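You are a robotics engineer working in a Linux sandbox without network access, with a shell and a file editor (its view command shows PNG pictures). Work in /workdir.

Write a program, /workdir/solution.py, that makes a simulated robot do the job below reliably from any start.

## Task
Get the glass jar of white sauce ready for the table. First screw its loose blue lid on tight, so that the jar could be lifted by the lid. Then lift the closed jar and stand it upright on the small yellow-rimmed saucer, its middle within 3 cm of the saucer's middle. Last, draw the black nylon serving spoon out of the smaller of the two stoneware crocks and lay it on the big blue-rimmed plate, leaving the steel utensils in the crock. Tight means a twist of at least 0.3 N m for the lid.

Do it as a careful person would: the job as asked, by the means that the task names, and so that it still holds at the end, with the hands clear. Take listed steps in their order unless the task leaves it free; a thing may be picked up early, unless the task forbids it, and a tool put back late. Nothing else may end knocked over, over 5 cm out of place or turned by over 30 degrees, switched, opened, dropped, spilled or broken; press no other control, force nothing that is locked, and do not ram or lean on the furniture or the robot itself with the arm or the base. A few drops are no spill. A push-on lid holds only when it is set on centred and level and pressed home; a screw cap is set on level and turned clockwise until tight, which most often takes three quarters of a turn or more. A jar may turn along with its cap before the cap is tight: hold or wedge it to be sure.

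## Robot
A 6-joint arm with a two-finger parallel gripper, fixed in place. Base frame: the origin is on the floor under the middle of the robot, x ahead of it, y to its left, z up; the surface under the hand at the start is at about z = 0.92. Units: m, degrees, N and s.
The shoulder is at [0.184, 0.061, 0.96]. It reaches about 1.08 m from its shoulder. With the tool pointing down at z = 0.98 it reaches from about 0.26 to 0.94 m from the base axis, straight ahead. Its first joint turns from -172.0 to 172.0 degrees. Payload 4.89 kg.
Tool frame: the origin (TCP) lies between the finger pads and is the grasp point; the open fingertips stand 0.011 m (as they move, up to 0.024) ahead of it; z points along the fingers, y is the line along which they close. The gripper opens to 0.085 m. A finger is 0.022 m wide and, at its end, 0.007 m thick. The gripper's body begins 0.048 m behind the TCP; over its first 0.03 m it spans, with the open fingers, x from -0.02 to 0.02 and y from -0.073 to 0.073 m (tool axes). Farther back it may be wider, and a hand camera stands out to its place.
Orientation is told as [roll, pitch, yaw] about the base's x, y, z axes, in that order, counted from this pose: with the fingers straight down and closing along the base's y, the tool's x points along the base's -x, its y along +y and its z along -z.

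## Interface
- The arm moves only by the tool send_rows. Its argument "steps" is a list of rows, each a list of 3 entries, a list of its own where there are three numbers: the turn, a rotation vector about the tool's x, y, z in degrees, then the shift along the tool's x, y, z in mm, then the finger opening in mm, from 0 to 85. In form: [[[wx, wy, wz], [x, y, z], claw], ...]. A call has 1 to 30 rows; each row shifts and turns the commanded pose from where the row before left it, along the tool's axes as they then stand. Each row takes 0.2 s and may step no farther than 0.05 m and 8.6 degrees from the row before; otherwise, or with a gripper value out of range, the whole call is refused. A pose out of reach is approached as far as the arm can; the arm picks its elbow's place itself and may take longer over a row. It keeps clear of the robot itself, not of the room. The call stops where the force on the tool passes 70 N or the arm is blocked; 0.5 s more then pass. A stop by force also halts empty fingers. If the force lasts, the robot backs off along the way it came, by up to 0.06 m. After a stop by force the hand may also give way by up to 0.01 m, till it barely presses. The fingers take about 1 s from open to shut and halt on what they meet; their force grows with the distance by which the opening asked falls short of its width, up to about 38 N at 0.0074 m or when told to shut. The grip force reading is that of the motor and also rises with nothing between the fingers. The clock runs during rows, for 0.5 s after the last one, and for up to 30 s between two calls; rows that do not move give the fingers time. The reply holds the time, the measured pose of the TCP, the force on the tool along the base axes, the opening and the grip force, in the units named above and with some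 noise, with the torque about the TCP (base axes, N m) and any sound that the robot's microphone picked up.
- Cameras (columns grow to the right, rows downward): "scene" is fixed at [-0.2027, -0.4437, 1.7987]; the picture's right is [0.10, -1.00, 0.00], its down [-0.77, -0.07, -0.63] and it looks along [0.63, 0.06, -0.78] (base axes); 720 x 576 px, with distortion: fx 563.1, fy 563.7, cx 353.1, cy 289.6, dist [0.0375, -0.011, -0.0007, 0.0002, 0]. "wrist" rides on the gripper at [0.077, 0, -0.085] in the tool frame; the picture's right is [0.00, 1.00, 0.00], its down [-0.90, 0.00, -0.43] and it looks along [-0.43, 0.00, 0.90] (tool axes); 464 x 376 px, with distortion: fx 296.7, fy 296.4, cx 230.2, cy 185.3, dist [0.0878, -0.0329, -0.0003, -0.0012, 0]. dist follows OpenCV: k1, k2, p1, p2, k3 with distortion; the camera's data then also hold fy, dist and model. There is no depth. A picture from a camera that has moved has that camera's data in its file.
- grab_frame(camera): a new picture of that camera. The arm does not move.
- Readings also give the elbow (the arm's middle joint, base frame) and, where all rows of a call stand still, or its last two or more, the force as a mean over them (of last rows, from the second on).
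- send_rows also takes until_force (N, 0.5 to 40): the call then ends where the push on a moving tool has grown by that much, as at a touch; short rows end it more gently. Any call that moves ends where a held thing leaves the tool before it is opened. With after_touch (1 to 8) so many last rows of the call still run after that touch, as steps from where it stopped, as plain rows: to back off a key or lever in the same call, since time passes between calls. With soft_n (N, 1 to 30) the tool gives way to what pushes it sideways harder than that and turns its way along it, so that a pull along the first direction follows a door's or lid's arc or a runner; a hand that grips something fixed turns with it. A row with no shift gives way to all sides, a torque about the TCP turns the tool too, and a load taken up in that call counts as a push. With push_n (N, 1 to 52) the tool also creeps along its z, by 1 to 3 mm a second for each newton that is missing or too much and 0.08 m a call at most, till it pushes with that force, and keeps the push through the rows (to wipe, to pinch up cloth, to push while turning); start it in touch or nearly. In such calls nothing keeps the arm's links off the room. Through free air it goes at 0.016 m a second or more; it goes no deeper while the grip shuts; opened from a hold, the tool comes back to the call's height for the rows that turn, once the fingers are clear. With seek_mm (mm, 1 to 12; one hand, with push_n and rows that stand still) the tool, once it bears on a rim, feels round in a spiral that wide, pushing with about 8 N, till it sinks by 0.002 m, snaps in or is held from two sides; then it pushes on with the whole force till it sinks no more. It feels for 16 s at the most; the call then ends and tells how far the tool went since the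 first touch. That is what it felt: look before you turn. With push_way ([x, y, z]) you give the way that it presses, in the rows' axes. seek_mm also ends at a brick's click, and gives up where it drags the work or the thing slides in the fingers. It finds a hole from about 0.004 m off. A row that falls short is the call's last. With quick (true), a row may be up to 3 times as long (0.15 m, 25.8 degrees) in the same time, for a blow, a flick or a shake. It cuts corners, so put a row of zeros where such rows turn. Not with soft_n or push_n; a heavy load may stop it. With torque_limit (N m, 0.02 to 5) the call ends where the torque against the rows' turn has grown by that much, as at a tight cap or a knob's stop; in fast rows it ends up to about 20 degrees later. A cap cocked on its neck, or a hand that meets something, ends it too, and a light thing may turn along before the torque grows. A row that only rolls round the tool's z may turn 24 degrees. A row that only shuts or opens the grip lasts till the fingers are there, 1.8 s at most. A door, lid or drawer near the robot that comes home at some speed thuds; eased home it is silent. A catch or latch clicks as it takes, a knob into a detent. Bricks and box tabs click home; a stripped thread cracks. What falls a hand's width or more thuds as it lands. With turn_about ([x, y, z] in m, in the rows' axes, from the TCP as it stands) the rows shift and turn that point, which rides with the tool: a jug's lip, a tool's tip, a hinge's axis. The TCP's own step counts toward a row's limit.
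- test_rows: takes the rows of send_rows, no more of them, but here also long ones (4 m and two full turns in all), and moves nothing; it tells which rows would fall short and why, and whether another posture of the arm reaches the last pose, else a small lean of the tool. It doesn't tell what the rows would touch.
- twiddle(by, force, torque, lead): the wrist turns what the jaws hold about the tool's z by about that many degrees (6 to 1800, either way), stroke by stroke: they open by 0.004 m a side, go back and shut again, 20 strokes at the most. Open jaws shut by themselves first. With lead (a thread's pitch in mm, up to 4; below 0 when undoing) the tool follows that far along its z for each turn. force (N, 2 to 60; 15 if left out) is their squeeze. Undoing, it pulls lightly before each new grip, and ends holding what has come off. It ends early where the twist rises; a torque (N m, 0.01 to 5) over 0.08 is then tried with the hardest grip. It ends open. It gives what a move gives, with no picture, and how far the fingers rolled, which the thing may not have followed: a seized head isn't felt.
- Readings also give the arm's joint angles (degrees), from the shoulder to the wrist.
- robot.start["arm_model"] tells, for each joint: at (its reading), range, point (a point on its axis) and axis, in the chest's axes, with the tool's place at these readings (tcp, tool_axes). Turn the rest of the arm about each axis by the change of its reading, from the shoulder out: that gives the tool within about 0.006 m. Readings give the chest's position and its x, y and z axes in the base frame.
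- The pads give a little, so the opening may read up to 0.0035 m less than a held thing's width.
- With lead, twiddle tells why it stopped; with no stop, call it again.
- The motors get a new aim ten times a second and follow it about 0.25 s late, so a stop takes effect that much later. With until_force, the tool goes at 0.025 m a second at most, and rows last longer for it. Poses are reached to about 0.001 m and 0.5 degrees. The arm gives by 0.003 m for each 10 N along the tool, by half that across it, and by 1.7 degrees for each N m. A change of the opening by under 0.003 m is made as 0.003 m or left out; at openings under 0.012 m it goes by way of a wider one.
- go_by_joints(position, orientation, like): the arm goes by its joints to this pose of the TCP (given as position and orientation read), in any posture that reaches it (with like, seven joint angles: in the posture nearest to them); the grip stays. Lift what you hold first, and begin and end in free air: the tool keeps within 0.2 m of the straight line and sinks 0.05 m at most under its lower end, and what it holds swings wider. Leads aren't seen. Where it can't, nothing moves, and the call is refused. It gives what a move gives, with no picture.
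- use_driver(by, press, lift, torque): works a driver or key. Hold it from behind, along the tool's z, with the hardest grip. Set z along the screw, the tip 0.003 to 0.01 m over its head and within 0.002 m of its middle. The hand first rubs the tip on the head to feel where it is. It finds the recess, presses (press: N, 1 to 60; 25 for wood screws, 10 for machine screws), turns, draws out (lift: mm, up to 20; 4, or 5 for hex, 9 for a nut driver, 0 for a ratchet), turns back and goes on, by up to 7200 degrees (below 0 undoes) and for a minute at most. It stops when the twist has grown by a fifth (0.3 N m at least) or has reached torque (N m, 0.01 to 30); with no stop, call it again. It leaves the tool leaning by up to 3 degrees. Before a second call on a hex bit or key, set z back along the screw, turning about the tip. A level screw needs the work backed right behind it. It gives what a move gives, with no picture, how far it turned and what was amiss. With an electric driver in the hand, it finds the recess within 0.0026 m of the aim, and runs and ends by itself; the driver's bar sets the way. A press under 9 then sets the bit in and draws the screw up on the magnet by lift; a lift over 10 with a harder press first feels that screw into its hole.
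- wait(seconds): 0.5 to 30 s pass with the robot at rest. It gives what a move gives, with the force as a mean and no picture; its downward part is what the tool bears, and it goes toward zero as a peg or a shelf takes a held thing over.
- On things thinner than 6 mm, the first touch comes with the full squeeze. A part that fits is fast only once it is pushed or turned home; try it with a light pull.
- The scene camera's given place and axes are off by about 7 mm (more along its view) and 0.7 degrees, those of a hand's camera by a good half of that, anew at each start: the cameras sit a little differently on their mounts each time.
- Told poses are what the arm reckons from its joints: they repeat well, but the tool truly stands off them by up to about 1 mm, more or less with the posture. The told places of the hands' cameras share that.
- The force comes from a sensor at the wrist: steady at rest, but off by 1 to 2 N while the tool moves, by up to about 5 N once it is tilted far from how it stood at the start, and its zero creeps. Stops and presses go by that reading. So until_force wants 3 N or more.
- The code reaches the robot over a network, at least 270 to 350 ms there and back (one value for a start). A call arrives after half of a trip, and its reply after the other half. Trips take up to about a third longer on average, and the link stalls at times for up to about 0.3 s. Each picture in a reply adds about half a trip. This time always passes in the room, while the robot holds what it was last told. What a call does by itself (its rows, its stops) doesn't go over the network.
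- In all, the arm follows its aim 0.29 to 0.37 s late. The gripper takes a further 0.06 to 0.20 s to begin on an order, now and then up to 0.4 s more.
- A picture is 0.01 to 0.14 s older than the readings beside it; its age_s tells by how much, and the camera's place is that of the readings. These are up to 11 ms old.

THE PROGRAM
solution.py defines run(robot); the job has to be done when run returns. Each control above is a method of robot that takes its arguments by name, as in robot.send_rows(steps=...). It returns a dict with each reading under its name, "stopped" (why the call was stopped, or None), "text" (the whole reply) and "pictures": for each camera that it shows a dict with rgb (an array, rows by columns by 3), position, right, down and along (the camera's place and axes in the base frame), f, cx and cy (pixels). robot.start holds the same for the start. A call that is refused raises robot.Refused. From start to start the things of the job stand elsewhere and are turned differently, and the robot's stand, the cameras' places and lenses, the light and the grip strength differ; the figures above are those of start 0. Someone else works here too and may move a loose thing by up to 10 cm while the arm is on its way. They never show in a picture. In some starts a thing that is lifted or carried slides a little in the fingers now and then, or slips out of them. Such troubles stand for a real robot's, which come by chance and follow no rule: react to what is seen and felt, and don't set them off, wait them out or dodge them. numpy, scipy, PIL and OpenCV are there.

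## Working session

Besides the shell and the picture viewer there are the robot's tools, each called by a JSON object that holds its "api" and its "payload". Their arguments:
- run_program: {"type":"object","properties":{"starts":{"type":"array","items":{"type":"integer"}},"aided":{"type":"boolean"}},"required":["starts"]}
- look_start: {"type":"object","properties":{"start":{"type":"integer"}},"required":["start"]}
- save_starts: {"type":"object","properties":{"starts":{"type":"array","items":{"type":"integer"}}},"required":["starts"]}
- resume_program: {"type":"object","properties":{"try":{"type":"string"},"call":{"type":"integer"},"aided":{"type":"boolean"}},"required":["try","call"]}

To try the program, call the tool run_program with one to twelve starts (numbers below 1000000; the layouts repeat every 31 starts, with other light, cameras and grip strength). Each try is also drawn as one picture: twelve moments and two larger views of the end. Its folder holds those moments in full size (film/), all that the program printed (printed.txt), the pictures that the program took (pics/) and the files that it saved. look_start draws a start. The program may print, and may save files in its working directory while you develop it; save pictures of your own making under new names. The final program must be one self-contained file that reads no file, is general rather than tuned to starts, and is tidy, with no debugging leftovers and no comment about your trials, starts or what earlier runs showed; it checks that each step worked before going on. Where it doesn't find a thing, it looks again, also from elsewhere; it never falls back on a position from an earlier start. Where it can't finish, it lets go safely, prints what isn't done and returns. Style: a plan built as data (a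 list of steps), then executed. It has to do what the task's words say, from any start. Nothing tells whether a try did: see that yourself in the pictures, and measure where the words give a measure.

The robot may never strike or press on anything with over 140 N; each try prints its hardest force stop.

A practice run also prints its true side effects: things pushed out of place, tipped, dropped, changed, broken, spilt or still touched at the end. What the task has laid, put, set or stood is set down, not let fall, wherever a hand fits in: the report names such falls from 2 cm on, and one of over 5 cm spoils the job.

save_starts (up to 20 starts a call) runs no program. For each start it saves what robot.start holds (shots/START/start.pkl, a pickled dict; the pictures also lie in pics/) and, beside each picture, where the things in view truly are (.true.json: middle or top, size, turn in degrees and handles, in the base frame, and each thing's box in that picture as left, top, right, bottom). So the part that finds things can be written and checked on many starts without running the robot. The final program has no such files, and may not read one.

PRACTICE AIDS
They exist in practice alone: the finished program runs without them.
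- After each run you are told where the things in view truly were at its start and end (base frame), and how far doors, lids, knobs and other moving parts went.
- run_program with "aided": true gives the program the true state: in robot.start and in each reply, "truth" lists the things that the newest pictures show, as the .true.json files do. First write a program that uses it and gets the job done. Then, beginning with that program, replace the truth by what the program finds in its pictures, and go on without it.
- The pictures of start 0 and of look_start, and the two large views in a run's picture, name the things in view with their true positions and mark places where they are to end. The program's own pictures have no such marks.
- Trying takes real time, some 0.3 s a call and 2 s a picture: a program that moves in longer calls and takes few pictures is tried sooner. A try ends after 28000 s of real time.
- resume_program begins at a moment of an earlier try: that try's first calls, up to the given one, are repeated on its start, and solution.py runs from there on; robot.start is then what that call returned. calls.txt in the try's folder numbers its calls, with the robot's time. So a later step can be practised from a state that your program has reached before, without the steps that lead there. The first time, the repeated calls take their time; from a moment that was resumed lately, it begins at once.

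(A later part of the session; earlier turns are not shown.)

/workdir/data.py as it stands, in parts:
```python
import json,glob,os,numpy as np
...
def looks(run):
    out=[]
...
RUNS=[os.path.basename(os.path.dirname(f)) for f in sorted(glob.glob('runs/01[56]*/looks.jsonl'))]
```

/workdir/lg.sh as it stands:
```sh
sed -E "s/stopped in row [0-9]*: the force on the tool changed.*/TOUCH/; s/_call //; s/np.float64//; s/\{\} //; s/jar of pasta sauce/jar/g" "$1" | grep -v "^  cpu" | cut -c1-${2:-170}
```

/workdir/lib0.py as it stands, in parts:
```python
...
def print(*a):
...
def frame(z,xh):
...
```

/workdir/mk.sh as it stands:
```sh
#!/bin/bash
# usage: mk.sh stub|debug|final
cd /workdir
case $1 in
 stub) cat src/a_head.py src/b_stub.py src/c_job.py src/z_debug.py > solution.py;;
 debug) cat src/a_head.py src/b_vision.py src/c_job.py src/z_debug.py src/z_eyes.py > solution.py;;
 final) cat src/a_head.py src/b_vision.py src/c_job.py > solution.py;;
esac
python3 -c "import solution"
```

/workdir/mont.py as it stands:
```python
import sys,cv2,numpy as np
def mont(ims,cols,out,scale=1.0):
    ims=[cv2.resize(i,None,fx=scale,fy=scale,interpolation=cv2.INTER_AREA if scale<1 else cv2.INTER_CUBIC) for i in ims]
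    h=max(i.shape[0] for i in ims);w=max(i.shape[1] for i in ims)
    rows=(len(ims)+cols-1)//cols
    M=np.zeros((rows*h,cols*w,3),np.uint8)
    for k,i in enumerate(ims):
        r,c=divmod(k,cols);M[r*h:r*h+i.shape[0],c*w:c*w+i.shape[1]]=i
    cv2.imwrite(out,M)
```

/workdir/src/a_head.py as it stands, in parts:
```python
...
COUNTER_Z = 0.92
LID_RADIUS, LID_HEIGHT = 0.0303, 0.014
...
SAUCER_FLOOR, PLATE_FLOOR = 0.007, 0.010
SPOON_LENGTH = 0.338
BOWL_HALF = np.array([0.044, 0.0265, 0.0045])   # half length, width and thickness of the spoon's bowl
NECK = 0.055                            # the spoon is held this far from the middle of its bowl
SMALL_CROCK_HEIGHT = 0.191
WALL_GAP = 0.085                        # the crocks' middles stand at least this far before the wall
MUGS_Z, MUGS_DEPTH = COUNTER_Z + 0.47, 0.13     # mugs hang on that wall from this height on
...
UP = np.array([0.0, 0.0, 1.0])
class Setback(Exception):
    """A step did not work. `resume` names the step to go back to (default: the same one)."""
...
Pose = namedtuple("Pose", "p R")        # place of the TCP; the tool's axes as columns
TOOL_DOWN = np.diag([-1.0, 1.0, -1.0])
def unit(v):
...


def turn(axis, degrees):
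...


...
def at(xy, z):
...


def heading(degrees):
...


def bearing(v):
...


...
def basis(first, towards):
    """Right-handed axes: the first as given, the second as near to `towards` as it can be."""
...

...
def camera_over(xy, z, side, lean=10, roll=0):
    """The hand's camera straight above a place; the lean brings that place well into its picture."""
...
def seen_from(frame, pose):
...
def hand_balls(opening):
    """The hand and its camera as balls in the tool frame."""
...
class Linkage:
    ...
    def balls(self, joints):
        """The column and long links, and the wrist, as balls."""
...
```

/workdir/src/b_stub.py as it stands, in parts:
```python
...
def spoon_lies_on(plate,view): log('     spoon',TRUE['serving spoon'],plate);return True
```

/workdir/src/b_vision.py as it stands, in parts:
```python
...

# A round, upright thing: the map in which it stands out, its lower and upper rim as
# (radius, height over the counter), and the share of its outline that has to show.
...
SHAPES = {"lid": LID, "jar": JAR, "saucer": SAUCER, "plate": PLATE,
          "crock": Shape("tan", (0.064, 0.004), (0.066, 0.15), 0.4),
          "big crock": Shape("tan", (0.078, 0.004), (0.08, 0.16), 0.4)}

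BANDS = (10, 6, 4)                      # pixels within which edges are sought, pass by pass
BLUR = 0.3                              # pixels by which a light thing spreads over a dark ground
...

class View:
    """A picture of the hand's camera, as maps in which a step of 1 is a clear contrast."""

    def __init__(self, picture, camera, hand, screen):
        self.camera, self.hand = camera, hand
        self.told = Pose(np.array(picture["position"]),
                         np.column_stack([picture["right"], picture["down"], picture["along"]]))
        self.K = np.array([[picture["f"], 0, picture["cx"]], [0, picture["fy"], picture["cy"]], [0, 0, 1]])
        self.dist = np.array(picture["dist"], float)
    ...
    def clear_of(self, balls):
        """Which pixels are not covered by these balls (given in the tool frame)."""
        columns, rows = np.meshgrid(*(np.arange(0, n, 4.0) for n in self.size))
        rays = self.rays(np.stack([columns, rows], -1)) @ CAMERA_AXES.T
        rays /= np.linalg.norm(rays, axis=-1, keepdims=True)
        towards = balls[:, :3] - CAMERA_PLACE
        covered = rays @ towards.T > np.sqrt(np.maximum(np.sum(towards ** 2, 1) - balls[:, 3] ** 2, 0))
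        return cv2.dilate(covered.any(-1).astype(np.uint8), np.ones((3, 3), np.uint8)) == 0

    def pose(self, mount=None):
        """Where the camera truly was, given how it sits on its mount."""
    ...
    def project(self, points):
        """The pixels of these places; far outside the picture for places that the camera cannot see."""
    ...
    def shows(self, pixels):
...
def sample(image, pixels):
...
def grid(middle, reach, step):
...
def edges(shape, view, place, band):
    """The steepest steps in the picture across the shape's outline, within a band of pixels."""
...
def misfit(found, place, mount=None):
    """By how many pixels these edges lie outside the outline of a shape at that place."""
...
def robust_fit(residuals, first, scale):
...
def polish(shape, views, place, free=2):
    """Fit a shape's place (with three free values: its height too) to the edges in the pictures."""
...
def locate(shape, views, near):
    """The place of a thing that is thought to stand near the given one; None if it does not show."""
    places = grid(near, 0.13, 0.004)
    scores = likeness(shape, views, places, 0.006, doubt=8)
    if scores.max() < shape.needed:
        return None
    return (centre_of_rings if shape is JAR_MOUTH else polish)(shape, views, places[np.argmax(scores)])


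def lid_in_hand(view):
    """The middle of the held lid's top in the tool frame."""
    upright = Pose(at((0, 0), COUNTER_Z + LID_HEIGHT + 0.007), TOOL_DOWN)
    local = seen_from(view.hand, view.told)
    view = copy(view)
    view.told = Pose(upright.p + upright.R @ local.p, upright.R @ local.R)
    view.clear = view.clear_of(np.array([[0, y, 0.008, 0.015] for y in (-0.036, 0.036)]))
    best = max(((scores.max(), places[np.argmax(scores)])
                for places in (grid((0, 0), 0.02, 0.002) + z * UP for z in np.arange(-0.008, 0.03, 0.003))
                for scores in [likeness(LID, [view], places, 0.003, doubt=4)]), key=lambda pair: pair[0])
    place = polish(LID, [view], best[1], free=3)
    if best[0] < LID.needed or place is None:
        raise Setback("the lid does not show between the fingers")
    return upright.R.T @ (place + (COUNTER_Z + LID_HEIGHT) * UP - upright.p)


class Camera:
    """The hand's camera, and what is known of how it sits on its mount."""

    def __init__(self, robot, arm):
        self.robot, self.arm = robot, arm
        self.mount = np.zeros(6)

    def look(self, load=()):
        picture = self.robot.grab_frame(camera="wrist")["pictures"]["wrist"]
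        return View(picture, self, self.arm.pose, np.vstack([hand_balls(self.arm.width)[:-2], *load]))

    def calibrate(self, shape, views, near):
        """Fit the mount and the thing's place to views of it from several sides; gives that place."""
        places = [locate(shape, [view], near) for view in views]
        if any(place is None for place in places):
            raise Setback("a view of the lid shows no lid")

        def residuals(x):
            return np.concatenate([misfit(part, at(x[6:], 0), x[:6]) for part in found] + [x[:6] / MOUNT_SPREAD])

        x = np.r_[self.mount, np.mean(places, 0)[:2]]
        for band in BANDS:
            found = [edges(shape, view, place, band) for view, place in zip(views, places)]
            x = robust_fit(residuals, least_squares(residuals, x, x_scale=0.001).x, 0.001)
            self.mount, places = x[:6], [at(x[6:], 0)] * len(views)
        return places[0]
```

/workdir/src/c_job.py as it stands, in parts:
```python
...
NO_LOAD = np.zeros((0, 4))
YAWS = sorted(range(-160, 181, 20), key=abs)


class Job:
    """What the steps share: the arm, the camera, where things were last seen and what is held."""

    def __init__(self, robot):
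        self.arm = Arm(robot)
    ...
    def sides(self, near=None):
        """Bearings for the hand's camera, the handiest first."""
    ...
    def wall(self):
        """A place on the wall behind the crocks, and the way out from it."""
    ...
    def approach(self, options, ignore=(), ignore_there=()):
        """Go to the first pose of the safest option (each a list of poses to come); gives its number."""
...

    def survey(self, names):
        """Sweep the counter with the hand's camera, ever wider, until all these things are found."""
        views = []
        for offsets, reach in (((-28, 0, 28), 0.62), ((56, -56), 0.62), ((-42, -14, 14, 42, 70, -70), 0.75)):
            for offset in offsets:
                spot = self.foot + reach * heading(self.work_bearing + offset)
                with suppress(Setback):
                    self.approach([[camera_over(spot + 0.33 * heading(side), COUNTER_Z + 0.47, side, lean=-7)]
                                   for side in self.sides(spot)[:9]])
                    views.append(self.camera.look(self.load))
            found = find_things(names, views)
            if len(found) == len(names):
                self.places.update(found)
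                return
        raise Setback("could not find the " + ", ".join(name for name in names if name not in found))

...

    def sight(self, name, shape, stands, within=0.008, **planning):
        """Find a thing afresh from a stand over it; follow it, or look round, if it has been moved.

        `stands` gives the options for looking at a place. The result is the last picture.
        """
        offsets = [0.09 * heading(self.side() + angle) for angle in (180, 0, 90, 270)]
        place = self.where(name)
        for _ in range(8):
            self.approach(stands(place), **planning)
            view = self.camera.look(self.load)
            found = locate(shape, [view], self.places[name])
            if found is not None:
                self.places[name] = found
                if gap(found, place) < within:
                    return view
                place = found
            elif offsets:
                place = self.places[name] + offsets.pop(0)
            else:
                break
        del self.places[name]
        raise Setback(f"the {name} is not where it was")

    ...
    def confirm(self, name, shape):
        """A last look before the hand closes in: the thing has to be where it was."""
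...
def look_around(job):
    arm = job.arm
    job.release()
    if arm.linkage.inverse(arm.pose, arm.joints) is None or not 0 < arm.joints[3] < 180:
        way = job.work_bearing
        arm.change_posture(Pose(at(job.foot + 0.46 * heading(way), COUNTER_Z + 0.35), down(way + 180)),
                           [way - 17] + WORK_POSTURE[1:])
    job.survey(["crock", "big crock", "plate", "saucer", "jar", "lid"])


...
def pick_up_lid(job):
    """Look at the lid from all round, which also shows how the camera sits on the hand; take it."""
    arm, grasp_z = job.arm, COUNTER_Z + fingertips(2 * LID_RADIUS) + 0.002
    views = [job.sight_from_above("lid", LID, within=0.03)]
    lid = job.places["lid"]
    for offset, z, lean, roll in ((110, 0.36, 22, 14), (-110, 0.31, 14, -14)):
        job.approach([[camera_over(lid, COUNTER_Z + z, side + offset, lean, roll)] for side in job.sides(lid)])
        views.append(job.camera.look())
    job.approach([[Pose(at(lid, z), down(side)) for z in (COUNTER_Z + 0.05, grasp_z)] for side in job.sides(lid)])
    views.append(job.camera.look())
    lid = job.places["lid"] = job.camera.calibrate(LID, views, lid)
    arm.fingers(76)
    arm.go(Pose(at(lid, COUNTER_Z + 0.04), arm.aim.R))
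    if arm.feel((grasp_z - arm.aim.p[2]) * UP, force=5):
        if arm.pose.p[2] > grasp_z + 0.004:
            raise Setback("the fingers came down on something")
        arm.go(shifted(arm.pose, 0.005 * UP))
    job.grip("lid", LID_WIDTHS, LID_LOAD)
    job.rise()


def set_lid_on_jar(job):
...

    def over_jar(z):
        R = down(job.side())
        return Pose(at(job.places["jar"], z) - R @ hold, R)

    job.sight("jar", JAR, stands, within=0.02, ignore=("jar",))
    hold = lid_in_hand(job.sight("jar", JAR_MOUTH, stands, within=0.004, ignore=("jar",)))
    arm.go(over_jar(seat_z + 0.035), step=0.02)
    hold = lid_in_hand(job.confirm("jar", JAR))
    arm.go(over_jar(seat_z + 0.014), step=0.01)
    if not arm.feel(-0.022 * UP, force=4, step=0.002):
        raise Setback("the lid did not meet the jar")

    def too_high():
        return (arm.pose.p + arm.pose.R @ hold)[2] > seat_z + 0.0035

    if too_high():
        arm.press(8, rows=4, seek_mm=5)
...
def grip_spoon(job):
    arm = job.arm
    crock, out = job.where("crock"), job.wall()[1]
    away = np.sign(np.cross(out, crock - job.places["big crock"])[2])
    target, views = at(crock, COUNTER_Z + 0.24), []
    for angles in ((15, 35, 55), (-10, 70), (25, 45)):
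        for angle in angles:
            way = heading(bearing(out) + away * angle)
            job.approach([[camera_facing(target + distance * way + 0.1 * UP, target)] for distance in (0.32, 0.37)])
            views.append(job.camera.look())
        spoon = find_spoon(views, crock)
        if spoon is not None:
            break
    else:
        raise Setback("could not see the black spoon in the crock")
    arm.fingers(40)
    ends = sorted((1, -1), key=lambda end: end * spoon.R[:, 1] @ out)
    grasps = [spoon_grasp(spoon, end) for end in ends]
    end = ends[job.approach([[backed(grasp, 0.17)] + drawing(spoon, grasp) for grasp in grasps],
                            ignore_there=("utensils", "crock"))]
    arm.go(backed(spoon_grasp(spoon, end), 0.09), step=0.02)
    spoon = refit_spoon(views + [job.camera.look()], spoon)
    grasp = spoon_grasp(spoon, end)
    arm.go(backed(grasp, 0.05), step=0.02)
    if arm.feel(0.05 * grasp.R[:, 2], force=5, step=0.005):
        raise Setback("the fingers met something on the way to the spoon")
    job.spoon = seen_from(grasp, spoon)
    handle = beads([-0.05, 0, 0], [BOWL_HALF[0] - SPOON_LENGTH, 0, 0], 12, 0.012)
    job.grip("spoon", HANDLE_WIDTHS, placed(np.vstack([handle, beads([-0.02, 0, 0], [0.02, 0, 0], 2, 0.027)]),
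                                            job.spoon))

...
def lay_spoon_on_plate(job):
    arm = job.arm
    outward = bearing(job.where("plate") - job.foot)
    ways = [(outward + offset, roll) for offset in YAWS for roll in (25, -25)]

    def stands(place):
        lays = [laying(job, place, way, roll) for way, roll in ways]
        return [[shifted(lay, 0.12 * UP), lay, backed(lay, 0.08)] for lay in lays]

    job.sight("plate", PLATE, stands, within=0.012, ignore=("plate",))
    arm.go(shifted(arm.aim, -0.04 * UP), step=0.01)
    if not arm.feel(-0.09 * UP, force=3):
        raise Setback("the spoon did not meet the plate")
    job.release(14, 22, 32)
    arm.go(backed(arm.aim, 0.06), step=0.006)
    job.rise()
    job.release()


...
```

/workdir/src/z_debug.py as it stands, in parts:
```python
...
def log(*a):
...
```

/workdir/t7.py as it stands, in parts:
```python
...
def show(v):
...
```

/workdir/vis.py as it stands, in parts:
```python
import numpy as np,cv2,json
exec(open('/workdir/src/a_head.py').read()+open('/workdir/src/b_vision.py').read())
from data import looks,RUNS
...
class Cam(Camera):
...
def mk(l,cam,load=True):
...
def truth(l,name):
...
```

View /workdir/v/a.png

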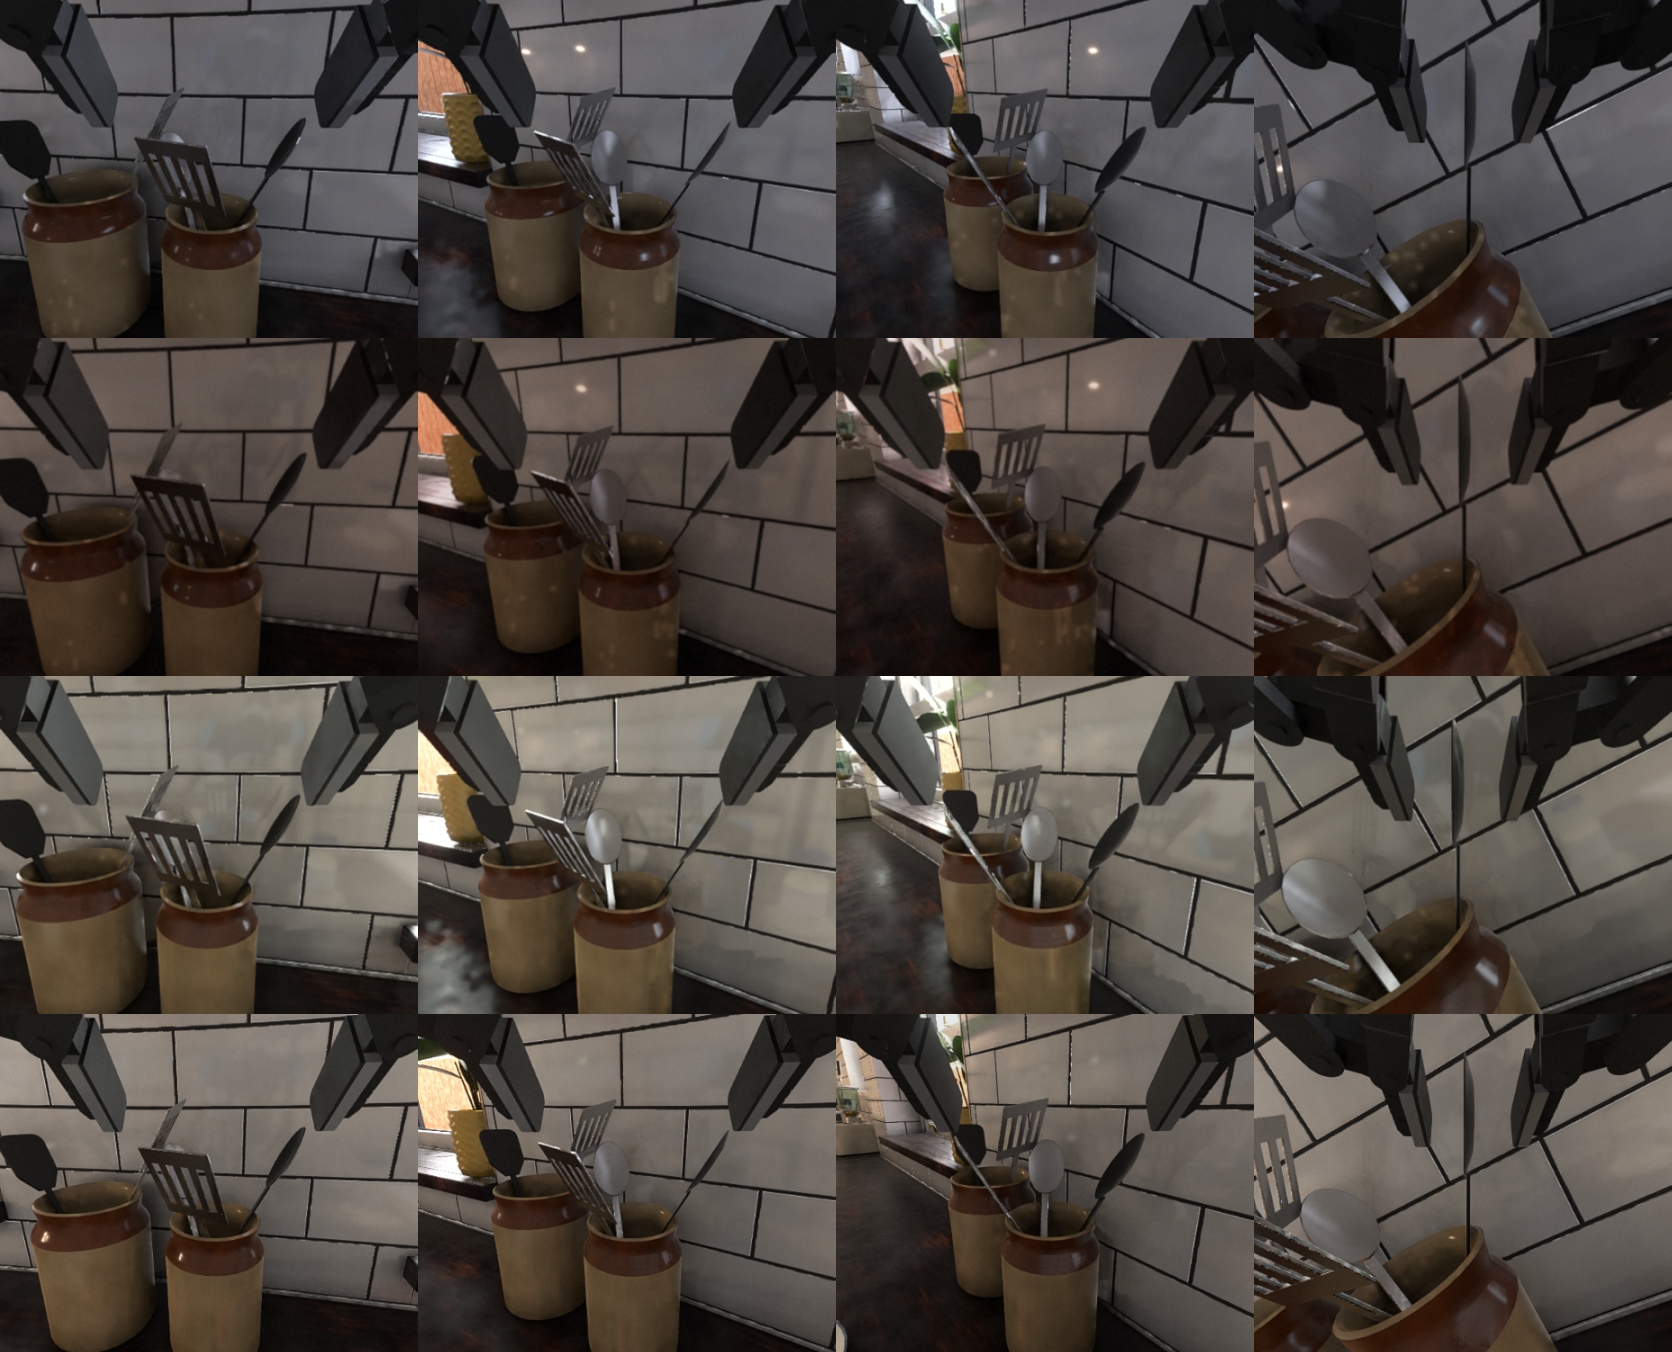

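```bash
cd /workdir; python3 - <<'EOF'
p='src/b_vision.py';s=open(p).read()
a=s.index("        rays = self.rays(np.stack([columns");b=s.index("        covered =")
s=s[:a]+'''        camera = seen_from(self.hand, self.pose())
        rays = self.rays(np.stack([columns, rows], -1)) @ camera.R.T
        rays /= np.linalg.norm(rays, axis=-1, keepdims=True)
        towards = balls[:, :3] - camera.p
'''+s[b:]
s=s.replace('''    view.told = Pose(upright.p + upright.R @ local.p, upright.R @ local.R)
''','''    view.hand, view.told = upright, Pose(upright.p + upright.R @ local.p, upright.R @ local.R)
''')
s=s.replace("class Camera:",'''def spoon_likeness(views, bowls, axes, band):
    """How well the pictures bear out a black spoon with its bowl at each place and with these axes."""
    angles = np.linspace(0, 2 * np.pi, 20, endpoint=False)
    circle = np.column_stack([np.cos(angles), np.sin(angles)])
    support, seen = 0.0, 0.0
    for view in views:
        middle = view.project(bowls)[:, None]
        spans = np.swapaxes(axes, 1, 2) * BOWL_HALF[:, None]
        spans = (view.project(bowls[:, None] + spans) - view.project(bowls[:, None] - spans)) / 2
        ellipse = np.linalg.cholesky(np.swapaxes(spans, 1, 2) @ spans + 1e-6 * np.eye(2))
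        rim, out = circle @ np.swapaxes(ellipse, 1, 2), circle @ np.linalg.inv(ellipse)
        out /= np.linalg.norm(out, axis=2, keepdims=True)
        inner = middle + rim * (1 - np.minimum(0.7, band / np.sum(rim * out, 2, keepdims=True)))
        outer = middle + rim + band * out
        handle = view.project(bowls[:, None] - np.array([0.05, 0.058, 0.066])[:, None] * axes[:, None, :, 0])
        across = spans[:, :1, ::-1] * [1, -1] / np.linalg.norm(spans[:, :1], axis=2, keepdims=True)
        across *= band + 0.2 * np.linalg.norm(across @ ellipse, axis=2, keepdims=True)
        inner, outer = np.hstack([inner, handle, handle]), np.hstack([outer, handle + across, handle - across])
        counts = view.shows(inner) & view.shows(outer)
        tone = view.maps["bright"]
        support += np.sum(counts * np.tanh(sample(tone, outer) - sample(tone, inner)), 1)
        seen += counts.sum(1)
    return support / np.maximum(seen, 20 * len(views))


def refit_spoon(views, spoon, spread=0.003):
    """Improve a spoon's pose by trying ever smaller changes to it; gives the score too."""
    chance = np.random.default_rng(0)
    for scale in np.geomspace(1, 0.1, 14):
        changes = chance.normal(size=(400, 6)) * scale * spread * [1, 1, 1, 60, 25, 25]
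        changes[0] = 0
        bowls = spoon.p + changes[:, :3]
        axes = spoon.R @ Rotation.from_rotvec(changes[:, 3:]).as_matrix()
        scores = spoon_likeness(views, bowls, axes, band=2.0)
        spoon = Pose(bowls[np.argmax(scores)], axes[np.argmax(scores)])
    return scores.max(), spoon


def find_spoon(views, crock):
    """The black spoon that leans in the crock: the middle of its bowl and its axes (length, width, face)."""
    places = grid(crock, 0.12, 0.005)
    leaning = (places - crock) * (1 + CROCK_FLOOR_RADIUS / np.linalg.norm(places - crock + 1e-6, axis=1)[:, None])
    reach = SPOON_LENGTH - BOWL_HALF[0]
    rise = np.sqrt(reach ** 2 - np.sum(leaning ** 2, 1))[:, None] * UP
    bowls = places + rise + (COUNTER_Z + 0.008) * UP
    upright = np.array([basis(axis, np.array([1.0, 0, 0])) for axis in leaning + rise])
    tries = [(bowls + lift * UP, upright @ turn([1, 0, 0], roll)) for roll in range(0, 180, 20) for lift in (0, 0.01)]
    bowls, axes = (np.concatenate(part) for part in zip(*tries))
    scores = spoon_likeness(views, bowls, axes, band=4.0)
    fits = []
    for _ in range(3):
        best = np.argmax(scores)
        fits.append(refit_spoon(views, Pose(bowls[best], axes[best]), spread=0.005))
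        scores[np.linalg.norm(bowls - bowls[best], axis=1) < 0.025] = -1
    log(*[round(f[0],2) for f in fits])
    score, spoon = max(fits, key=lambda fit: fit[0])
    return spoon if score > SPOON_NEEDED else None


class Camera:''')
s=s.replace("BANDS = (10","SPOON_NEEDED = 0.45\nBANDS = (10")
open(p,'w').write(s)
p='src/a_head.py';s=open(p).read()
s=s.replace("SMALL_CROCK_HEIGHT = 0.191\n","SMALL_CROCK_HEIGHT, CROCK_FLOOR_RADIUS = 0.191, 0.052\n")
open(p,'w').write(s)
EOF
echo "log=lambda *a: print(*a,end=' ')" >> vis.py
cat > t8.py <<'EOF'
from vis import *
import pickle,time
np.set_printoptions(suppress=True,linewidth=200)
M=pickle.load(open('mounts.pkl','rb'))
for r in RUNS:
    L=[l for l in looks(r) if l['stack'][0]=='grip_spoon'][:4]
    if not L: continue
    cam=Cam();cam.mount=M[r];V=[mk(l,cam) for l in L];c=truth(L[0],'crock');t0=time.time()
    t=L[0]['truth']['serving spoon'];a=unit([-0.302,-0.360,0.883]);T=Pose(np.array(t['centre'])+0.125*a,basis(a,np.cross(UP,a)))
    c2=locate(SHAPES['crock'],V[:3],c)
    s=find_spoon(V[:3],c+[0.008,-0.006,0]);sc,s2=refit_spoon(V,s)
    def err(s):
        R=T.R.T@s.R
        if R[1,1]<0: R=R@turn([1,0,0],180)
        return '%s %s'%((1000*T.R.T@(s.p-T.p)).round(1),Rotation.from_matrix(R).as_rotvec(degrees=True).round(0))
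    print(r[4:].ljust(8),None if c2 is None else (1000*(c2-c))[:2].round(0),err(s),'%.2f'%sc,err(s2),'%.2f'%spoon_likeness(V[3:],s2.p[None],s2.R[None],2.0)[0],'%.1fs'%(time.time()-t0))
EOF
python3 t8.py
```

```text
0.8 0.39 0.67 start1   [-2.  1.] [4.2 0.2 1. ] [ 1. -1.  4.] 0.73 [ 1.6 -1.2 -0.4] [-3. -0.  0.] 0.64 1.3s
0.82 0.33 0.43 start19  [-3. -0.] [ 0.  -4.1 -0. ] [-0. -1. -3.] 0.79 [ 3.4 -3.6 -0.1] [-1. -1. -2.] 0.72 1.2s
0.8 0.43 0.59 start3   [-3.  1.] [ 5.5 -1.4  0.7] [ 2. -1. -0.] 0.76 [ 0.3 -0.4 -0.4] [-1. -1. -1.] 0.72 1.3s
0.78 0.75 0.43 start10  [-1.  2.] [4.3 1.2 1.8] [ 0. -1.  1.] 0.71 [3.9 0.9 0.8] [ 0. -0.  0.] 0.61 1.3s
0.83 0.44 0.83 start11  [-4.  2.] [ 4.  -1.7  0.2] [ 2. -1.  0.] 0.79 [ 0.9 -3.1 -0.3] [-0. -0. -2.] 0.74 1.3s
0.81 0.82 0.37 start12  [-1.  2.] [2.2 0.3 1.2] [ 2. -1.  2.] 0.76 [1.6 0.6 0.7] [ 1. -0.  1.] 0.68 1.3s
0.83 0.83 0.33 start2   [0. 2.] [2.7 2.4 1.5] [ 1. -1.  2.] 0.80 [1.8 2.3 1.1] [ 1. -0.  2.] 0.74 1.3s
0.81 0.33 0.41 start4   [-3.  1.] [ 2.1 -1.3 -0.1] [-0. -1. -1.] 0.77 [ 0.9 -0.4 -0.4] [-1. -1.  1.] 0.71 1.3s
0.81 0.41 0.64 start5   None [ 5.9 -1.4  0.5] [ 1. -1.  1.] 0.77 [ 4.8 -0.5  0.2] [-1. -0.  0.] 0.74 1.2s
0.8 0.81 0.47 start6   [-1.  1.] [ 4.6 -0.2  0.7] [ 1. -1.  1.] 0.75 [ 1.  -1.2 -0.3] [-1.  0. -3.] 0.70 1.2s
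0.78 0.32 0.78 start7   [-3.  1.] [-0.4 -1.2 -0.7] [-1. -1. -1.] 0.77 [ 1.8 -3.2 -0.7] [-1. -1. -4.] 0.76 1.3s
0.82 0.32 0.81 start8   [-2.  0.] [ 3.6 -2.1  0.3] [-1. -0. -1.] 0.80 [ 4.5 -0.2  0.3] [ 1. -0. -0.] 0.77 1.2s
0.81 0.81 0.35 start9   [-1.  2.] [2.7 1.9 1.4] [ 1. -1.  2.] 0.78 [2.7 1.1 1. ] [ 1. -0.  0.] 0.70 1.1s
```

```bash
cd /workdir; grep -H "left the tool" runs/*/log.txt runs/*/printed.txt 2>/dev/null | cut -c1-220 | head -20; ./lg.sh runs/016_start13/log.txt 200 | sed -n 22,42p
```

```text
runs/008_start8/log.txt:go t 83.4 p [0.3166, -0.4894, 1.1062] o [0.1, 0.0, -82.1] F [-0.3, -0.1, 0.0] T [-0.06, -0.05, 0.0] w 0.026 0.0 j7 5.7 stopped in row 5: the held thing left the tool; the commanded pose is now the
runs/008_start8/log.txt:go t 105.4 p [0.3162, -0.4891, 1.0929] o [0.0, -0.2, -97.6] F [0.0, 1.2, 7.9] T [-0.02, -0.04, -0.06] w 0.0712 4.0 j7 21.2 stopped in row 3: the held thing left the tool; the commanded pose is now
runs/014_start4/log.txt:    _call {} 5 t 163.3 p [0.3743, -0.6271, 1.0768] F [-0.3, 0.4, 0.2] Tz 0.0 w 0.0851 0.1 j7 59.2 stopped in row 3: the held thing left the tool; the commanded pose is now the measured one
runs/014_start4/log.txt:    _call {} 5 t 191.0 p [0.3747, -0.6265, 1.0767] F [-0.4, 0.5, 0.6] Tz 0.0 w 0.0851 0.0 j7 -1.0 stopped in row 3: the held thing left the tool; the commanded pose is now the measured one
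runs/015_start1/log.txt:    _call {} 5 t 106.6 p [0.4866, -0.4443, 1.0772] F [0.6, -0.4, -0.3] Tz -0.01 w 0.0852 0.0 j7 162.5 stopped in row 3: the held thing left the tool; the commanded pose is now the measured one
runs/015_start1/log.txt:    _call {} 5 t 141.4 p [0.487, -0.4436, 1.0723] F [1.3, -0.8, -0.3] Tz -0.01 w 0.0852 0.0 j7 57.4 stopped in row 3: the held thing left the tool; the commanded pose is now the measured one
runs/016_start0/log.txt:    _call {} 7 t 120.0 p [0.4511, -0.564, 1.0648] F [0.1, -0.3, 0.0] Tz 0.01 w 0.0852 0.1 j7 103.9 stopped in row 3: the held thing left the tool; the commanded pose is now the measured one
runs/016_start13/log.txt:    _call {} 13 t 49.6 p [0.2649, -0.3702, 1.0985] F [-0.4, -0.1, 0.1] Tz -0.01 w 0.0097 0.9 j7 -18.2 stopped in row 11: the held thing left the tool; the commanded pose is now the measured one
runs/016_start4/log.txt:    _call {} 7 t 188.9 p [0.3716, -0.6279, 1.0639] F [-0.3, 0.6, 0.1] Tz 0.0 w 0.0851 0.0 j7 59.2 stopped in row 3: the held thing left the tool; the commanded pose is now the measured one
runs/016_start6/log.txt:    _call {} 7 t 105.4 p [0.4534, -0.3729, 1.0642] F [0.2, 0.4, -0.2] Tz 0.0 w 0.0852 0.1 j7 160.7 stopped in row 3: the held thing left the tool; the commanded pose is now the measured one
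runs/020_start13/log.txt:    _call {} 30 t 102.5 p [0.1748, -0.4909, 0.9789] F [-1.2, -0.1, 1.3] Tz 0.1 w 0.0092 1.1 j7 5.2 stopped in row 8: the held thing left the tool; the commanded pose is now the measured one
runs/007_start9/printed.txt:go t 71.0 p [0.5082, -0.3932, 1.1245] o [0.3, -0.2, -54.1] F [0.3, 0.5, -0.5] T [-0.07, 0.04, 0.0] w 0.0267 1.1 j7 -0.3 stopped in row 5: the held thing left the tool; the commanded pose is no
  look ['pick_up_lid', 'g', 'run'] ['jar', 'saucer', 'serving spoon', 'dinner plate', 'lid', 'slotted turner']
    30 t 31.0 p [0.2134, -0.3998, 1.1298] F [-0.6, -0.5, 0.4] Tz 0.01 w 0.0853 0.0 j7 76.8
    1 t 32.2 p [0.2135, -0.3995, 1.1112] F [-0.3, -0.7, 0.8] Tz 0.0 w 0.0853 0.0 j7 76.8
    approach option 0 of 18 cpu 0.0
  look ['pick_up_lid', 'g', 'run'] ['jar', 'saucer', 'serving spoon', 'dinner plate', 'lid']
    21 t 38.3 p [0.265, -0.3705, 0.9699] F [0.0, 0.3, 0.4] Tz 0.01 w 0.0853 0.0 j7 -18.2
    approach option 0 of 18 cpu 0.0
  look ['pick_up_lid', 'g', 'run'] ['jar', 'saucer', 'serving spoon', 'dinner plate', 'lid', 'sink-side top drawer']
    1 t 40.5 p [0.265, -0.3703, 0.9701] F [-0.3, 0.0, 0.6] Tz 0.0 w 0.0764 0.0 j7 -18.2
    1 t 41.7 p [0.2647, -0.3705, 0.9593] F [-0.2, -0.1, 0.4] Tz 0.01 w 0.0764 0.1 j7 -18.2
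    {'until_force': 5} 7 t 44.1 p [0.2647, -0.3706, 0.94] F [0.0, -0.2, 0.5] Tz 0.01 w 0.0764 0.0 j7 -18.2
    1 t 46.4 p [0.2647, -0.3706, 0.9403] F [0.4, -0.1, 0.7] Tz 0.01 w 0.0609 41.8 j7 -18.2
    13 t 49.6 p [0.2649, -0.3702, 1.0985] F [-0.4, -0.1, 0.1] Tz -0.01 w 0.0097 0.9 j7 -18.2 stopped in row 11: the held thing left the tool; the commanded pose is now the measured one
SETBACK Setback('the held thing slipped out of the fingers')
    1 t 50.8 p [0.2649, -0.3701, 1.0986] F [-0.1, -0.1, 0.2] Tz -0.01 w 0.0 32.1 j7 -18.2
    1 t 53.0 p [0.2649, -0.3701, 1.0986] F [-0.3, 0.0, 0.2] Tz -0.01 w 0.0853 0.2 j7 -18.2
    3 t 54.6 p [0.265, -0.37, 1.1306] F [-0.3, -0.2, 0.0] Tz -0.01 w 0.0853 0.1 j7 -18.2
STEP pick up the lid
    4 t 56.8 p [0.2943, -0.4245, 1.1626] F [0.2, 0.1, -0.2] Tz 0.01 w 0.0853 0.1 j7 -14.3
    approach option 0 of 54 cpu 0.0
     moved lid [0.265, -0.371, 0.927] [0.175, -0.495, 0.927] 131.0 180
```

```bash
cd /workdir; python3 - <<'EOF'
p='src/b_vision.py';s=open(p).read()
a=s.index("# A round, upright thing");b=s.index("class View")
s=s[:a]+'''# A round, upright thing: the map in which it stands out, and the lower and the upper rim of its
# outline in pictures, as (radius, height over the counter).
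Shape = namedtuple("Shape", "tone lower upper")

LID = Shape("blue", (0.0294, -0.003), (0.0292, 0.0115))
LID_ON_JAR = Shape("blue", (0.0294, 0.1465), (0.0292, 0.161))
JAR = Shape("bright", (0.037, 0.004), (0.036, 0.11))
JAR_MOUTH = Shape("bright", (0.024, 0.14), (0.024, 0.14))
SAUCER = Shape("bright", (0.0695, 0.014), (0.0695, 0.014))
PLATE = Shape("bright", (0.123, 0.02), (0.123, 0.02))
CROCK = Shape("tan", (0.064, 0.002), (0.066, 0.15))
BIG_CROCK = Shape("tan", (0.078, 0.002), (0.08, 0.16))

LIKELY = 0.45                           # a thing counts as seen where this share of its outline shows
BANDS = (10, 6, 4)                      # pixels within which edges are sought, pass by pass
BLUR = 0.3                              # pixels by which a light thing spreads over a dark ground
MOUNT_SPREAD = np.array([0.004] * 3 + [0.007] * 3)      # how far the camera may sit off (m, rad)


'''+s[b:]
s=s.replace("shape.needed","LIKELY").replace("LID.needed","LIKELY").replace("SPOON_NEEDED else","LIKELY + 0.1 else")
s=s.replace("    log(*[round(f[0],2) for f in fits])\n","")
a=s.index("def lid_in_hand(");b=s.index("def spoon_likeness(")
s=s[:a]+'''def find_crocks(views, foot):
    """The two crocks by name, told apart by which size fits where; empty unless both show."""
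    places = grid(foot, 1.05, 0.008)
    small, big = (likeness(shape, views, places, 0.007, doubt=14) for shape in (CROCK, BIG_CROCK))
    here = np.linalg.norm(places - places[np.argmax(small + big)], axis=1) < 0.1
    small, big = max((small * here, big * ~here), (small * ~here, big * here),
                     key=lambda pair: pair[0].max() + pair[1].max())
    found = {"crock": polish(CROCK, views, places[np.argmax(small)]),
             "big crock": polish(BIG_CROCK, views, places[np.argmax(big)])}
    return found if min(small.max(), big.max()) > LIKELY and all(p is not None for p in found.values()) else {}


def find_thing(shape, views, foot, crocks, needed):
    """Search the whole counter, but for where the crocks stand, for a shape."""
    places = grid(foot, 1.0, 0.008)
    places = places[cdist(places, crocks).min(1) > 0.06 + shape.lower[0]]
    scores = likeness(shape, views, places, 0.007, doubt=14)
    return polish(shape, views, places[np.argmax(scores)]) if scores.max() > needed else None


def lid_in_hand(view):
    """The middle of the held lid's top in the tool frame."""
    upright = Pose(at((0, 0), COUNTER_Z + LID_HEIGHT), TOOL_DOWN)
    camera = seen_from(view.hand, view.told)
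    view = copy(view)
    view.hand, view.told = upright, Pose(upright.p + upright.R @ camera.p, upright.R @ camera.R)
    view.clear = view.clear_of(np.array([[0, y, 0.008, 0.015] for y in (-0.036, 0.036)]))
    places = np.vstack([grid((0, 0), 0.014, 0.002) + z * UP for z in np.arange(-0.016, 0.022, 0.002)])
    scores = likeness(LID, [view], places, 0.003, doubt=4)
    place = polish(LID, [view], places[np.argmax(scores)], free=3)
    if scores.max() < LIKELY or place is None:
        raise Setback("the lid does not show between the fingers")
    return upright.R.T @ place


'''+s[b:]
s=s.replace("class Camera:",'''def spoon_lies_on(plate, view):
    """Whether something black and as big as the spoon covers part of the plate's floor."""
    pixels = view.project(grid(plate, 0.1, 0.002) + (COUNTER_Z + PLATE_FLOOR) * UP)
    tones = sample(view.maps["bright"], pixels[view.shows(pixels)])
    return np.mean(tones < np.median(tones) - 1.2) > 0.035


class Camera:''')
a=s.index("    def calibrate(")
s=s[:a]+'''    def calibrate(self, views, near):
        """Fit the mount and the lid's place to views of the lid from several sides; gives that place."""
        def residuals(x):
            return np.concatenate([misfit(part, at(x[6:], 0), x[:6]) for part in found] + [x[:6] / MOUNT_SPREAD])

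        before, places = self.mount, [locate(LID, [view], near) for view in views]
        if all(place is not None for place in places):
            x = np.r_[before, np.mean(places, 0)[:2]]
            for band in BANDS:
                found = [edges(LID, view, place, band) for view, place in zip(views, places)]
                x = robust_fit(residuals, least_squares(residuals, x, x_scale=0.001).x, 0.001)
                self.mount, places = x[:6], [at(x[6:], 0)] * len(views)
            misfits = [np.abs(misfit(part, places[0])) for part in found]
            if all(np.sum(part < 1) > 50 for part in misfits) and np.all(np.abs(self.mount) < 5 * MOUNT_SPREAD):
                return places[0]
        self.mount = before
        raise Setback("the views of the lid do not agree")
'''
open(p,'w').write(s)

p='src/c_job.py';s=open(p).read()
a=s.index("    def survey(");b=s.index("    def sight(")
s=s[:a]+'''    def survey(self, shapes):
        """Sweep the counter with the hand's camera, ever wider, until all these things are found."""
        views = []
        for reach, needed, stands in SWEEPS:
            for offset, lean in stands:
                spot = self.foot + reach * heading(self.work_bearing + offset)
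                with suppress(Setback):
                    self.approach([[camera_over(spot + 0.33 * heading(side), COUNTER_Z + 0.47, side, lean)]
                                   for side in self.sides(spot)[:9]])
                    views.append(self.camera.look(self.load))
            if "crock" not in self.places:
                self.places.update(find_crocks(views, self.foot))
            crocks = [self.places[name] for name in ("crock", "big crock") if name in self.places]
            for name in (shapes.keys() - self.places.keys() if crocks else ()):
                place = find_thing(shapes[name], views, self.foot, crocks, needed)
                if place is not None:
                    self.places[name] = place
            if shapes.keys() <= self.places.keys():
                return
        raise Setback("could not find the " + ", the ".join(shapes.keys() - self.places.keys() if crocks else ["crocks"]))

    def where(self, name, shape):
        if name not in self.places:
            self.survey({name: shape})
        return self.places[name]

'''+s[b:]
s=s.replace("        place = self.where(name)\n","        place = self.where(name, shape)\n")
s=s.replace('''YAWS = sorted(range(-160, 181, 20), key=abs)
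''','''YAWS = sorted(range(-160, 181, 20), key=abs)

# Sweeps of the counter: how far out, how sure a find has to be, and each picture's bearing and lean.
SWEEPS = [(0.62, 0.6, [(28, -7), (0, -7), (-28, -7), (-12, -28), (12, -28)]),
          (0.62, 0.55, [(56, -7), (14, 10), (-14, 10), (-56, -7)]),
          (0.75, LIKELY, [(offset, -7) for offset in (-70, -42, -14, 14, 42, 70)])]
''')
s=s.replace('job.survey(["crock", "big crock", "plate", "saucer", "jar", "lid"])','job.survey({"plate": PLATE, "saucer": SAUCER, "jar": JAR, "lid": LID})')
s=s.replace("job.camera.calibrate(LID, views, lid)","job.camera.calibrate(views, lid)")
s=s.replace('''    hold = lid_in_hand(job.confirm("jar", JAR))
''','''    latest = lid_in_hand(job.confirm("jar", JAR))
    if np.linalg.norm(latest - hold) > 0.004:
        hold = np.array([latest[0], hold[1], latest[2]])
''')
s=s.replace('''crock, out = job.where("crock"), job.wall()[1]''','''crock, out = job.places["crock"], job.wall()[1]''')
s=s.replace('''    target, views = at(crock, COUNTER_Z + 0.24), []
    for angles in ((15, 35, 55), (-10, 70), (25, 45)):''','''    target, views = at(crock, COUNTER_Z + 0.265), []
    for angles in ((5, 30, 55), (-20, 70), (18, 42)):''')
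s=s.replace("distance * way + 0.1 * UP, target)","distance * way + 0.075 * UP, target)")
s=s.replace('''        spoon = find_spoon(views, crock)
''','''        seen = locate(CROCK, views, crock)
        crock = job.places["crock"] = crock if seen is None else seen
        spoon = find_spoon(views, crock)
''')
s=s.replace('''    spoon = refit_spoon(views + [job.camera.look()], spoon)
''','''    views.append(job.camera.look())
    spoon = refit_spoon(views, spoon)[1]
    if spoon_likeness(views[-1:], spoon.p[None], spoon.R[None], band=3.0)[0] < 0.3:
        raise Setback("the spoon does not stand between the fingers")
''')
s=s.replace('bearing(job.where("plate") - job.foot)','bearing(job.where("plate", PLATE) - job.foot)')
open(p,'w').write(s)
EOF
cat > src/z_eyes.py <<'EOF'
import json as _json, inspect as _inspect
TRUE={}
def _note(r):
    seen={}
    for t in r.get('truth') or []: seen.setdefault(t['name'],t)
    for n,t in seen.items():
        if n=='serving spoon' and max(t['size'])<0.33: continue
        if n in TRUE and np.linalg.norm(np.subtract(TRUE[n]['centre'],t['centre']))>0.003: log('     moved',n,TRUE[n]['centre'],t['centre'],t['yaw'],t['tilt'])
        TRUE[n]=t
    return seen
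def _look(s,load=()):
    if not TRUE: _note(s.robot.start)
    r=s.robot.grab_frame(camera='wrist');seen=_note(r)
    st=[f.function for f in _inspect.stack()[1:5]];log('  look',st[:3])
    with open('looks.jsonl','a') as f: f.write(_json.dumps(dict(pos=list(map(float,r['pictures']['wrist']['position'])),stack=st,truth=dict(TRUE),seen=list(seen),p=list(s.arm.pose.p),R=s.arm.pose.R.tolist(),width=s.arm.width,load=np.array(load).tolist(),mount=list(s.mount)))+'\n')
    return View(r['pictures']['wrist'],s,s.arm.pose,np.vstack([hand_balls(s.arm.width)[:-2],*load]))
Camera.look=_look
_NAMES={LID:'lid',LID_ON_JAR:'lid',JAR:'jar of pasta sauce',JAR_MOUTH:'jar of pasta sauce',SAUCER:'saucer',PLATE:'dinner plate'}
_SH={v:k for k,v in globals().items() if isinstance(v,Shape)}
_score=[0]
_lk=likeness
def likeness(*a,**k):
    s=_lk(*a,**k);_score.append(s.max());return s
def _err(shape,p):
    t=TRUE.get(_NAMES.get(shape))
    return '' if t is None or p is None else 'err %s'%(1000*(p-at(t['centre'],0)))[:2].round(1)
def _spy(name):
    f=globals()[name]
    def g(shape,*a,**k):
        p=f(shape,*a,**k);log('     ',name,_SH[shape],'%.2f'%_score[-1],None if p is None else p[:2].round(4),_err(shape,p));return p
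    globals()[name]=g
_spy('locate');_spy('find_thing')
_fc=find_crocks
def find_crocks(*a):
    r=_fc(*a);log('      crocks',np.round(_score[-2:],2),{k:v[:2].round(3).tolist() for k,v in r.items()});return r
_lh=lid_in_hand
def lid_in_hand(v):
    h=_lh(v);t=TRUE.get('lid')
    log('      hold %.2f'%_score[-1],(1000*h).round(1),'' if t is None else 'err %s'%(1000*(h+[0,0,0.007]-v.hand.R.T@(t['centre']-v.hand.p))).round(1));return h
_cal=Camera.calibrate
def _cal2(s,*a):
    p=_cal(s,*a);log('      mount',(1000*s.mount[:3]).round(1),np.degrees(s.mount[3:]).round(2),_err(LID,p));return p
Camera.calibrate=_cal2
_rs=refit_spoon
def refit_spoon(*a,**k):
    r=_rs(*a,**k);log('      spoon %.2f'%r[0],r[1].p.round(3),r[1].R[:,0].round(2),r[1].R[:,1].round(2));return r
EOF
./mk.sh debug
```

```text
(no output)
```

{"api": "run_program", "payload": {"starts": [0,5,1], "aided": true}}

```text
start 0: the program ran to its end; ended at 296 s after 168 calls; force stops 0; side effects: none; picture: runs/021_start0/film.png
truly, at the start (base frame, m): jar of pasta sauce middle [0.452, -0.564, 0.999], turned 55.0 degrees; saucer middle [0.288, -0.747, 0.929], turned -70.0 degrees; serving spoon middle [0.614, -0.696, 1.077], turned -130.0 degrees; dinner plate middle [0.471, -0.221, 0.932], turned -176.0 degrees
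truly, at the end (base frame, m): jar of pasta sauce middle [0.286, -0.748, 1.006], turned 7.0 degrees; saucer middle [0.288, -0.747, 0.929], turned -70.0 degrees; serving spoon middle [0.447, -0.206, 0.948], turned -24.0 degrees; dinner plate middle [0.471, -0.221, 0.932], turned -176.0 degrees; spatula middle [0.785, -0.519, 1.07], turned 29.0 degrees; slotted turner middle [0.742, -0.58, 1.092], turned -150.0 degrees; slotted turner middle [0.6, -0.646, 1.073], turned 116.0 degrees; big stoneware crock middle [0.769, -0.55, 1.023], turned 135.0 degrees; serving spoon middle [0.646, -0.654, 1.064], turned 0.0 degrees
truly, parts that move: sink-side top drawer slides from 0 (shut) to 420 (open) mm: 0 at the start, 0 to 0 on the way, 0 at the end
Done: the closed jar stands on the saucer and the black spoon lies on the plate.

start 5: the program ran to its end; ended at 292 s after 191 calls; force stops 0; side effects: none; picture: runs/021_start5/film.png
truly, at the start (base frame, m): jar of pasta sauce middle [0.485, -0.597, 0.999], turned 127.0 degrees; saucer middle [0.236, -0.683, 0.929], turned 176.0 degrees; serving spoon middle [0.685, -0.696, 1.077], turned -130.0 degrees; dinner plate middle [0.591, -0.27, 0.932], turned -164.0 degrees; lid middle [0.257, -0.45, 0.927], turned 135.0 degrees
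truly, at the end (base frame, m): jar of pasta sauce middle [0.236, -0.682, 1.006], turned 92.0 degrees; saucer middle [0.236, -0.683, 0.929], turned 176.0 degrees; serving spoon middle [0.569, -0.254, 0.948], turned -31.0 degrees; dinner plate middle [0.591, -0.27, 0.932], turned -164.0 degrees; spatula middle [0.855, -0.52, 1.069], turned 29.0 degrees; slotted turner middle [0.814, -0.582, 1.092], turned -150.0 degrees; slotted turner middle [0.671, -0.646, 1.073], turned 116.0 degrees; big stoneware crock middle [0.84, -0.55, 1.023], turned 135.0 degrees; serving spoon middle [0.717, -0.655, 1.064], turned -1.0 degrees; small stoneware crock middle [0.694, -0.666, 1.016], turned 135.0 degrees; poppy mug middle [0.824, -0.591, 1.473], turned -133.0 degrees
truly, parts that move: hot tap turns from 0 (shut) to 80 (open) degrees: 0 at the start, 0 to 0 on the way, 0 at the end
Done: the closed jar stands on the saucer and the black spoon lies on the plate.

start 1: the program ran to its end; ended at 273 s after 163 calls; force stops 0; side effects: none; picture: runs/021_start1/film.png
truly, at the start (base frame, m): jar of pasta sauce middle [0.487, -0.445, 0.999], turned 16.0 degrees; saucer middle [0.231, -0.539, 0.929], turned -92.0 degrees; serving spoon middle [0.685, -0.696, 1.077], turned -130.0 degrees; dinner plate middle [0.669, -0.208, 0.932], turned 135.0 degrees; lid middle [0.351, -0.356, 0.927], turned 135.0 degrees
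truly, at the end (base frame, m): jar of pasta sauce middle [0.23, -0.536, 1.006], turned -24.0 degrees; saucer middle [0.231, -0.539, 0.929], turned -92.0 degrees; serving spoon middle [0.641, -0.204, 0.948], turned -4.0 degrees; dinner plate middle [0.669, -0.208, 0.932], turned 135.0 degrees; spatula middle [0.855, -0.52, 1.069], turned 29.0 degrees; slotted turner middle [0.812, -0.579, 1.092], turned -151.0 degrees; big stoneware crock middle [0.84, -0.55, 1.023], turned 135.0 degrees; slotted turner middle [0.67, -0.646, 1.074], turned 114.0 degrees; serving spoon middle [0.717, -0.654, 1.064], turned 0.0 degrees; coral pattern mug middle [0.935, -0.482, 1.473], turned -134.0 degrees
Done: the closed jar stands on the saucer and the black spoon lies on the plate.
```

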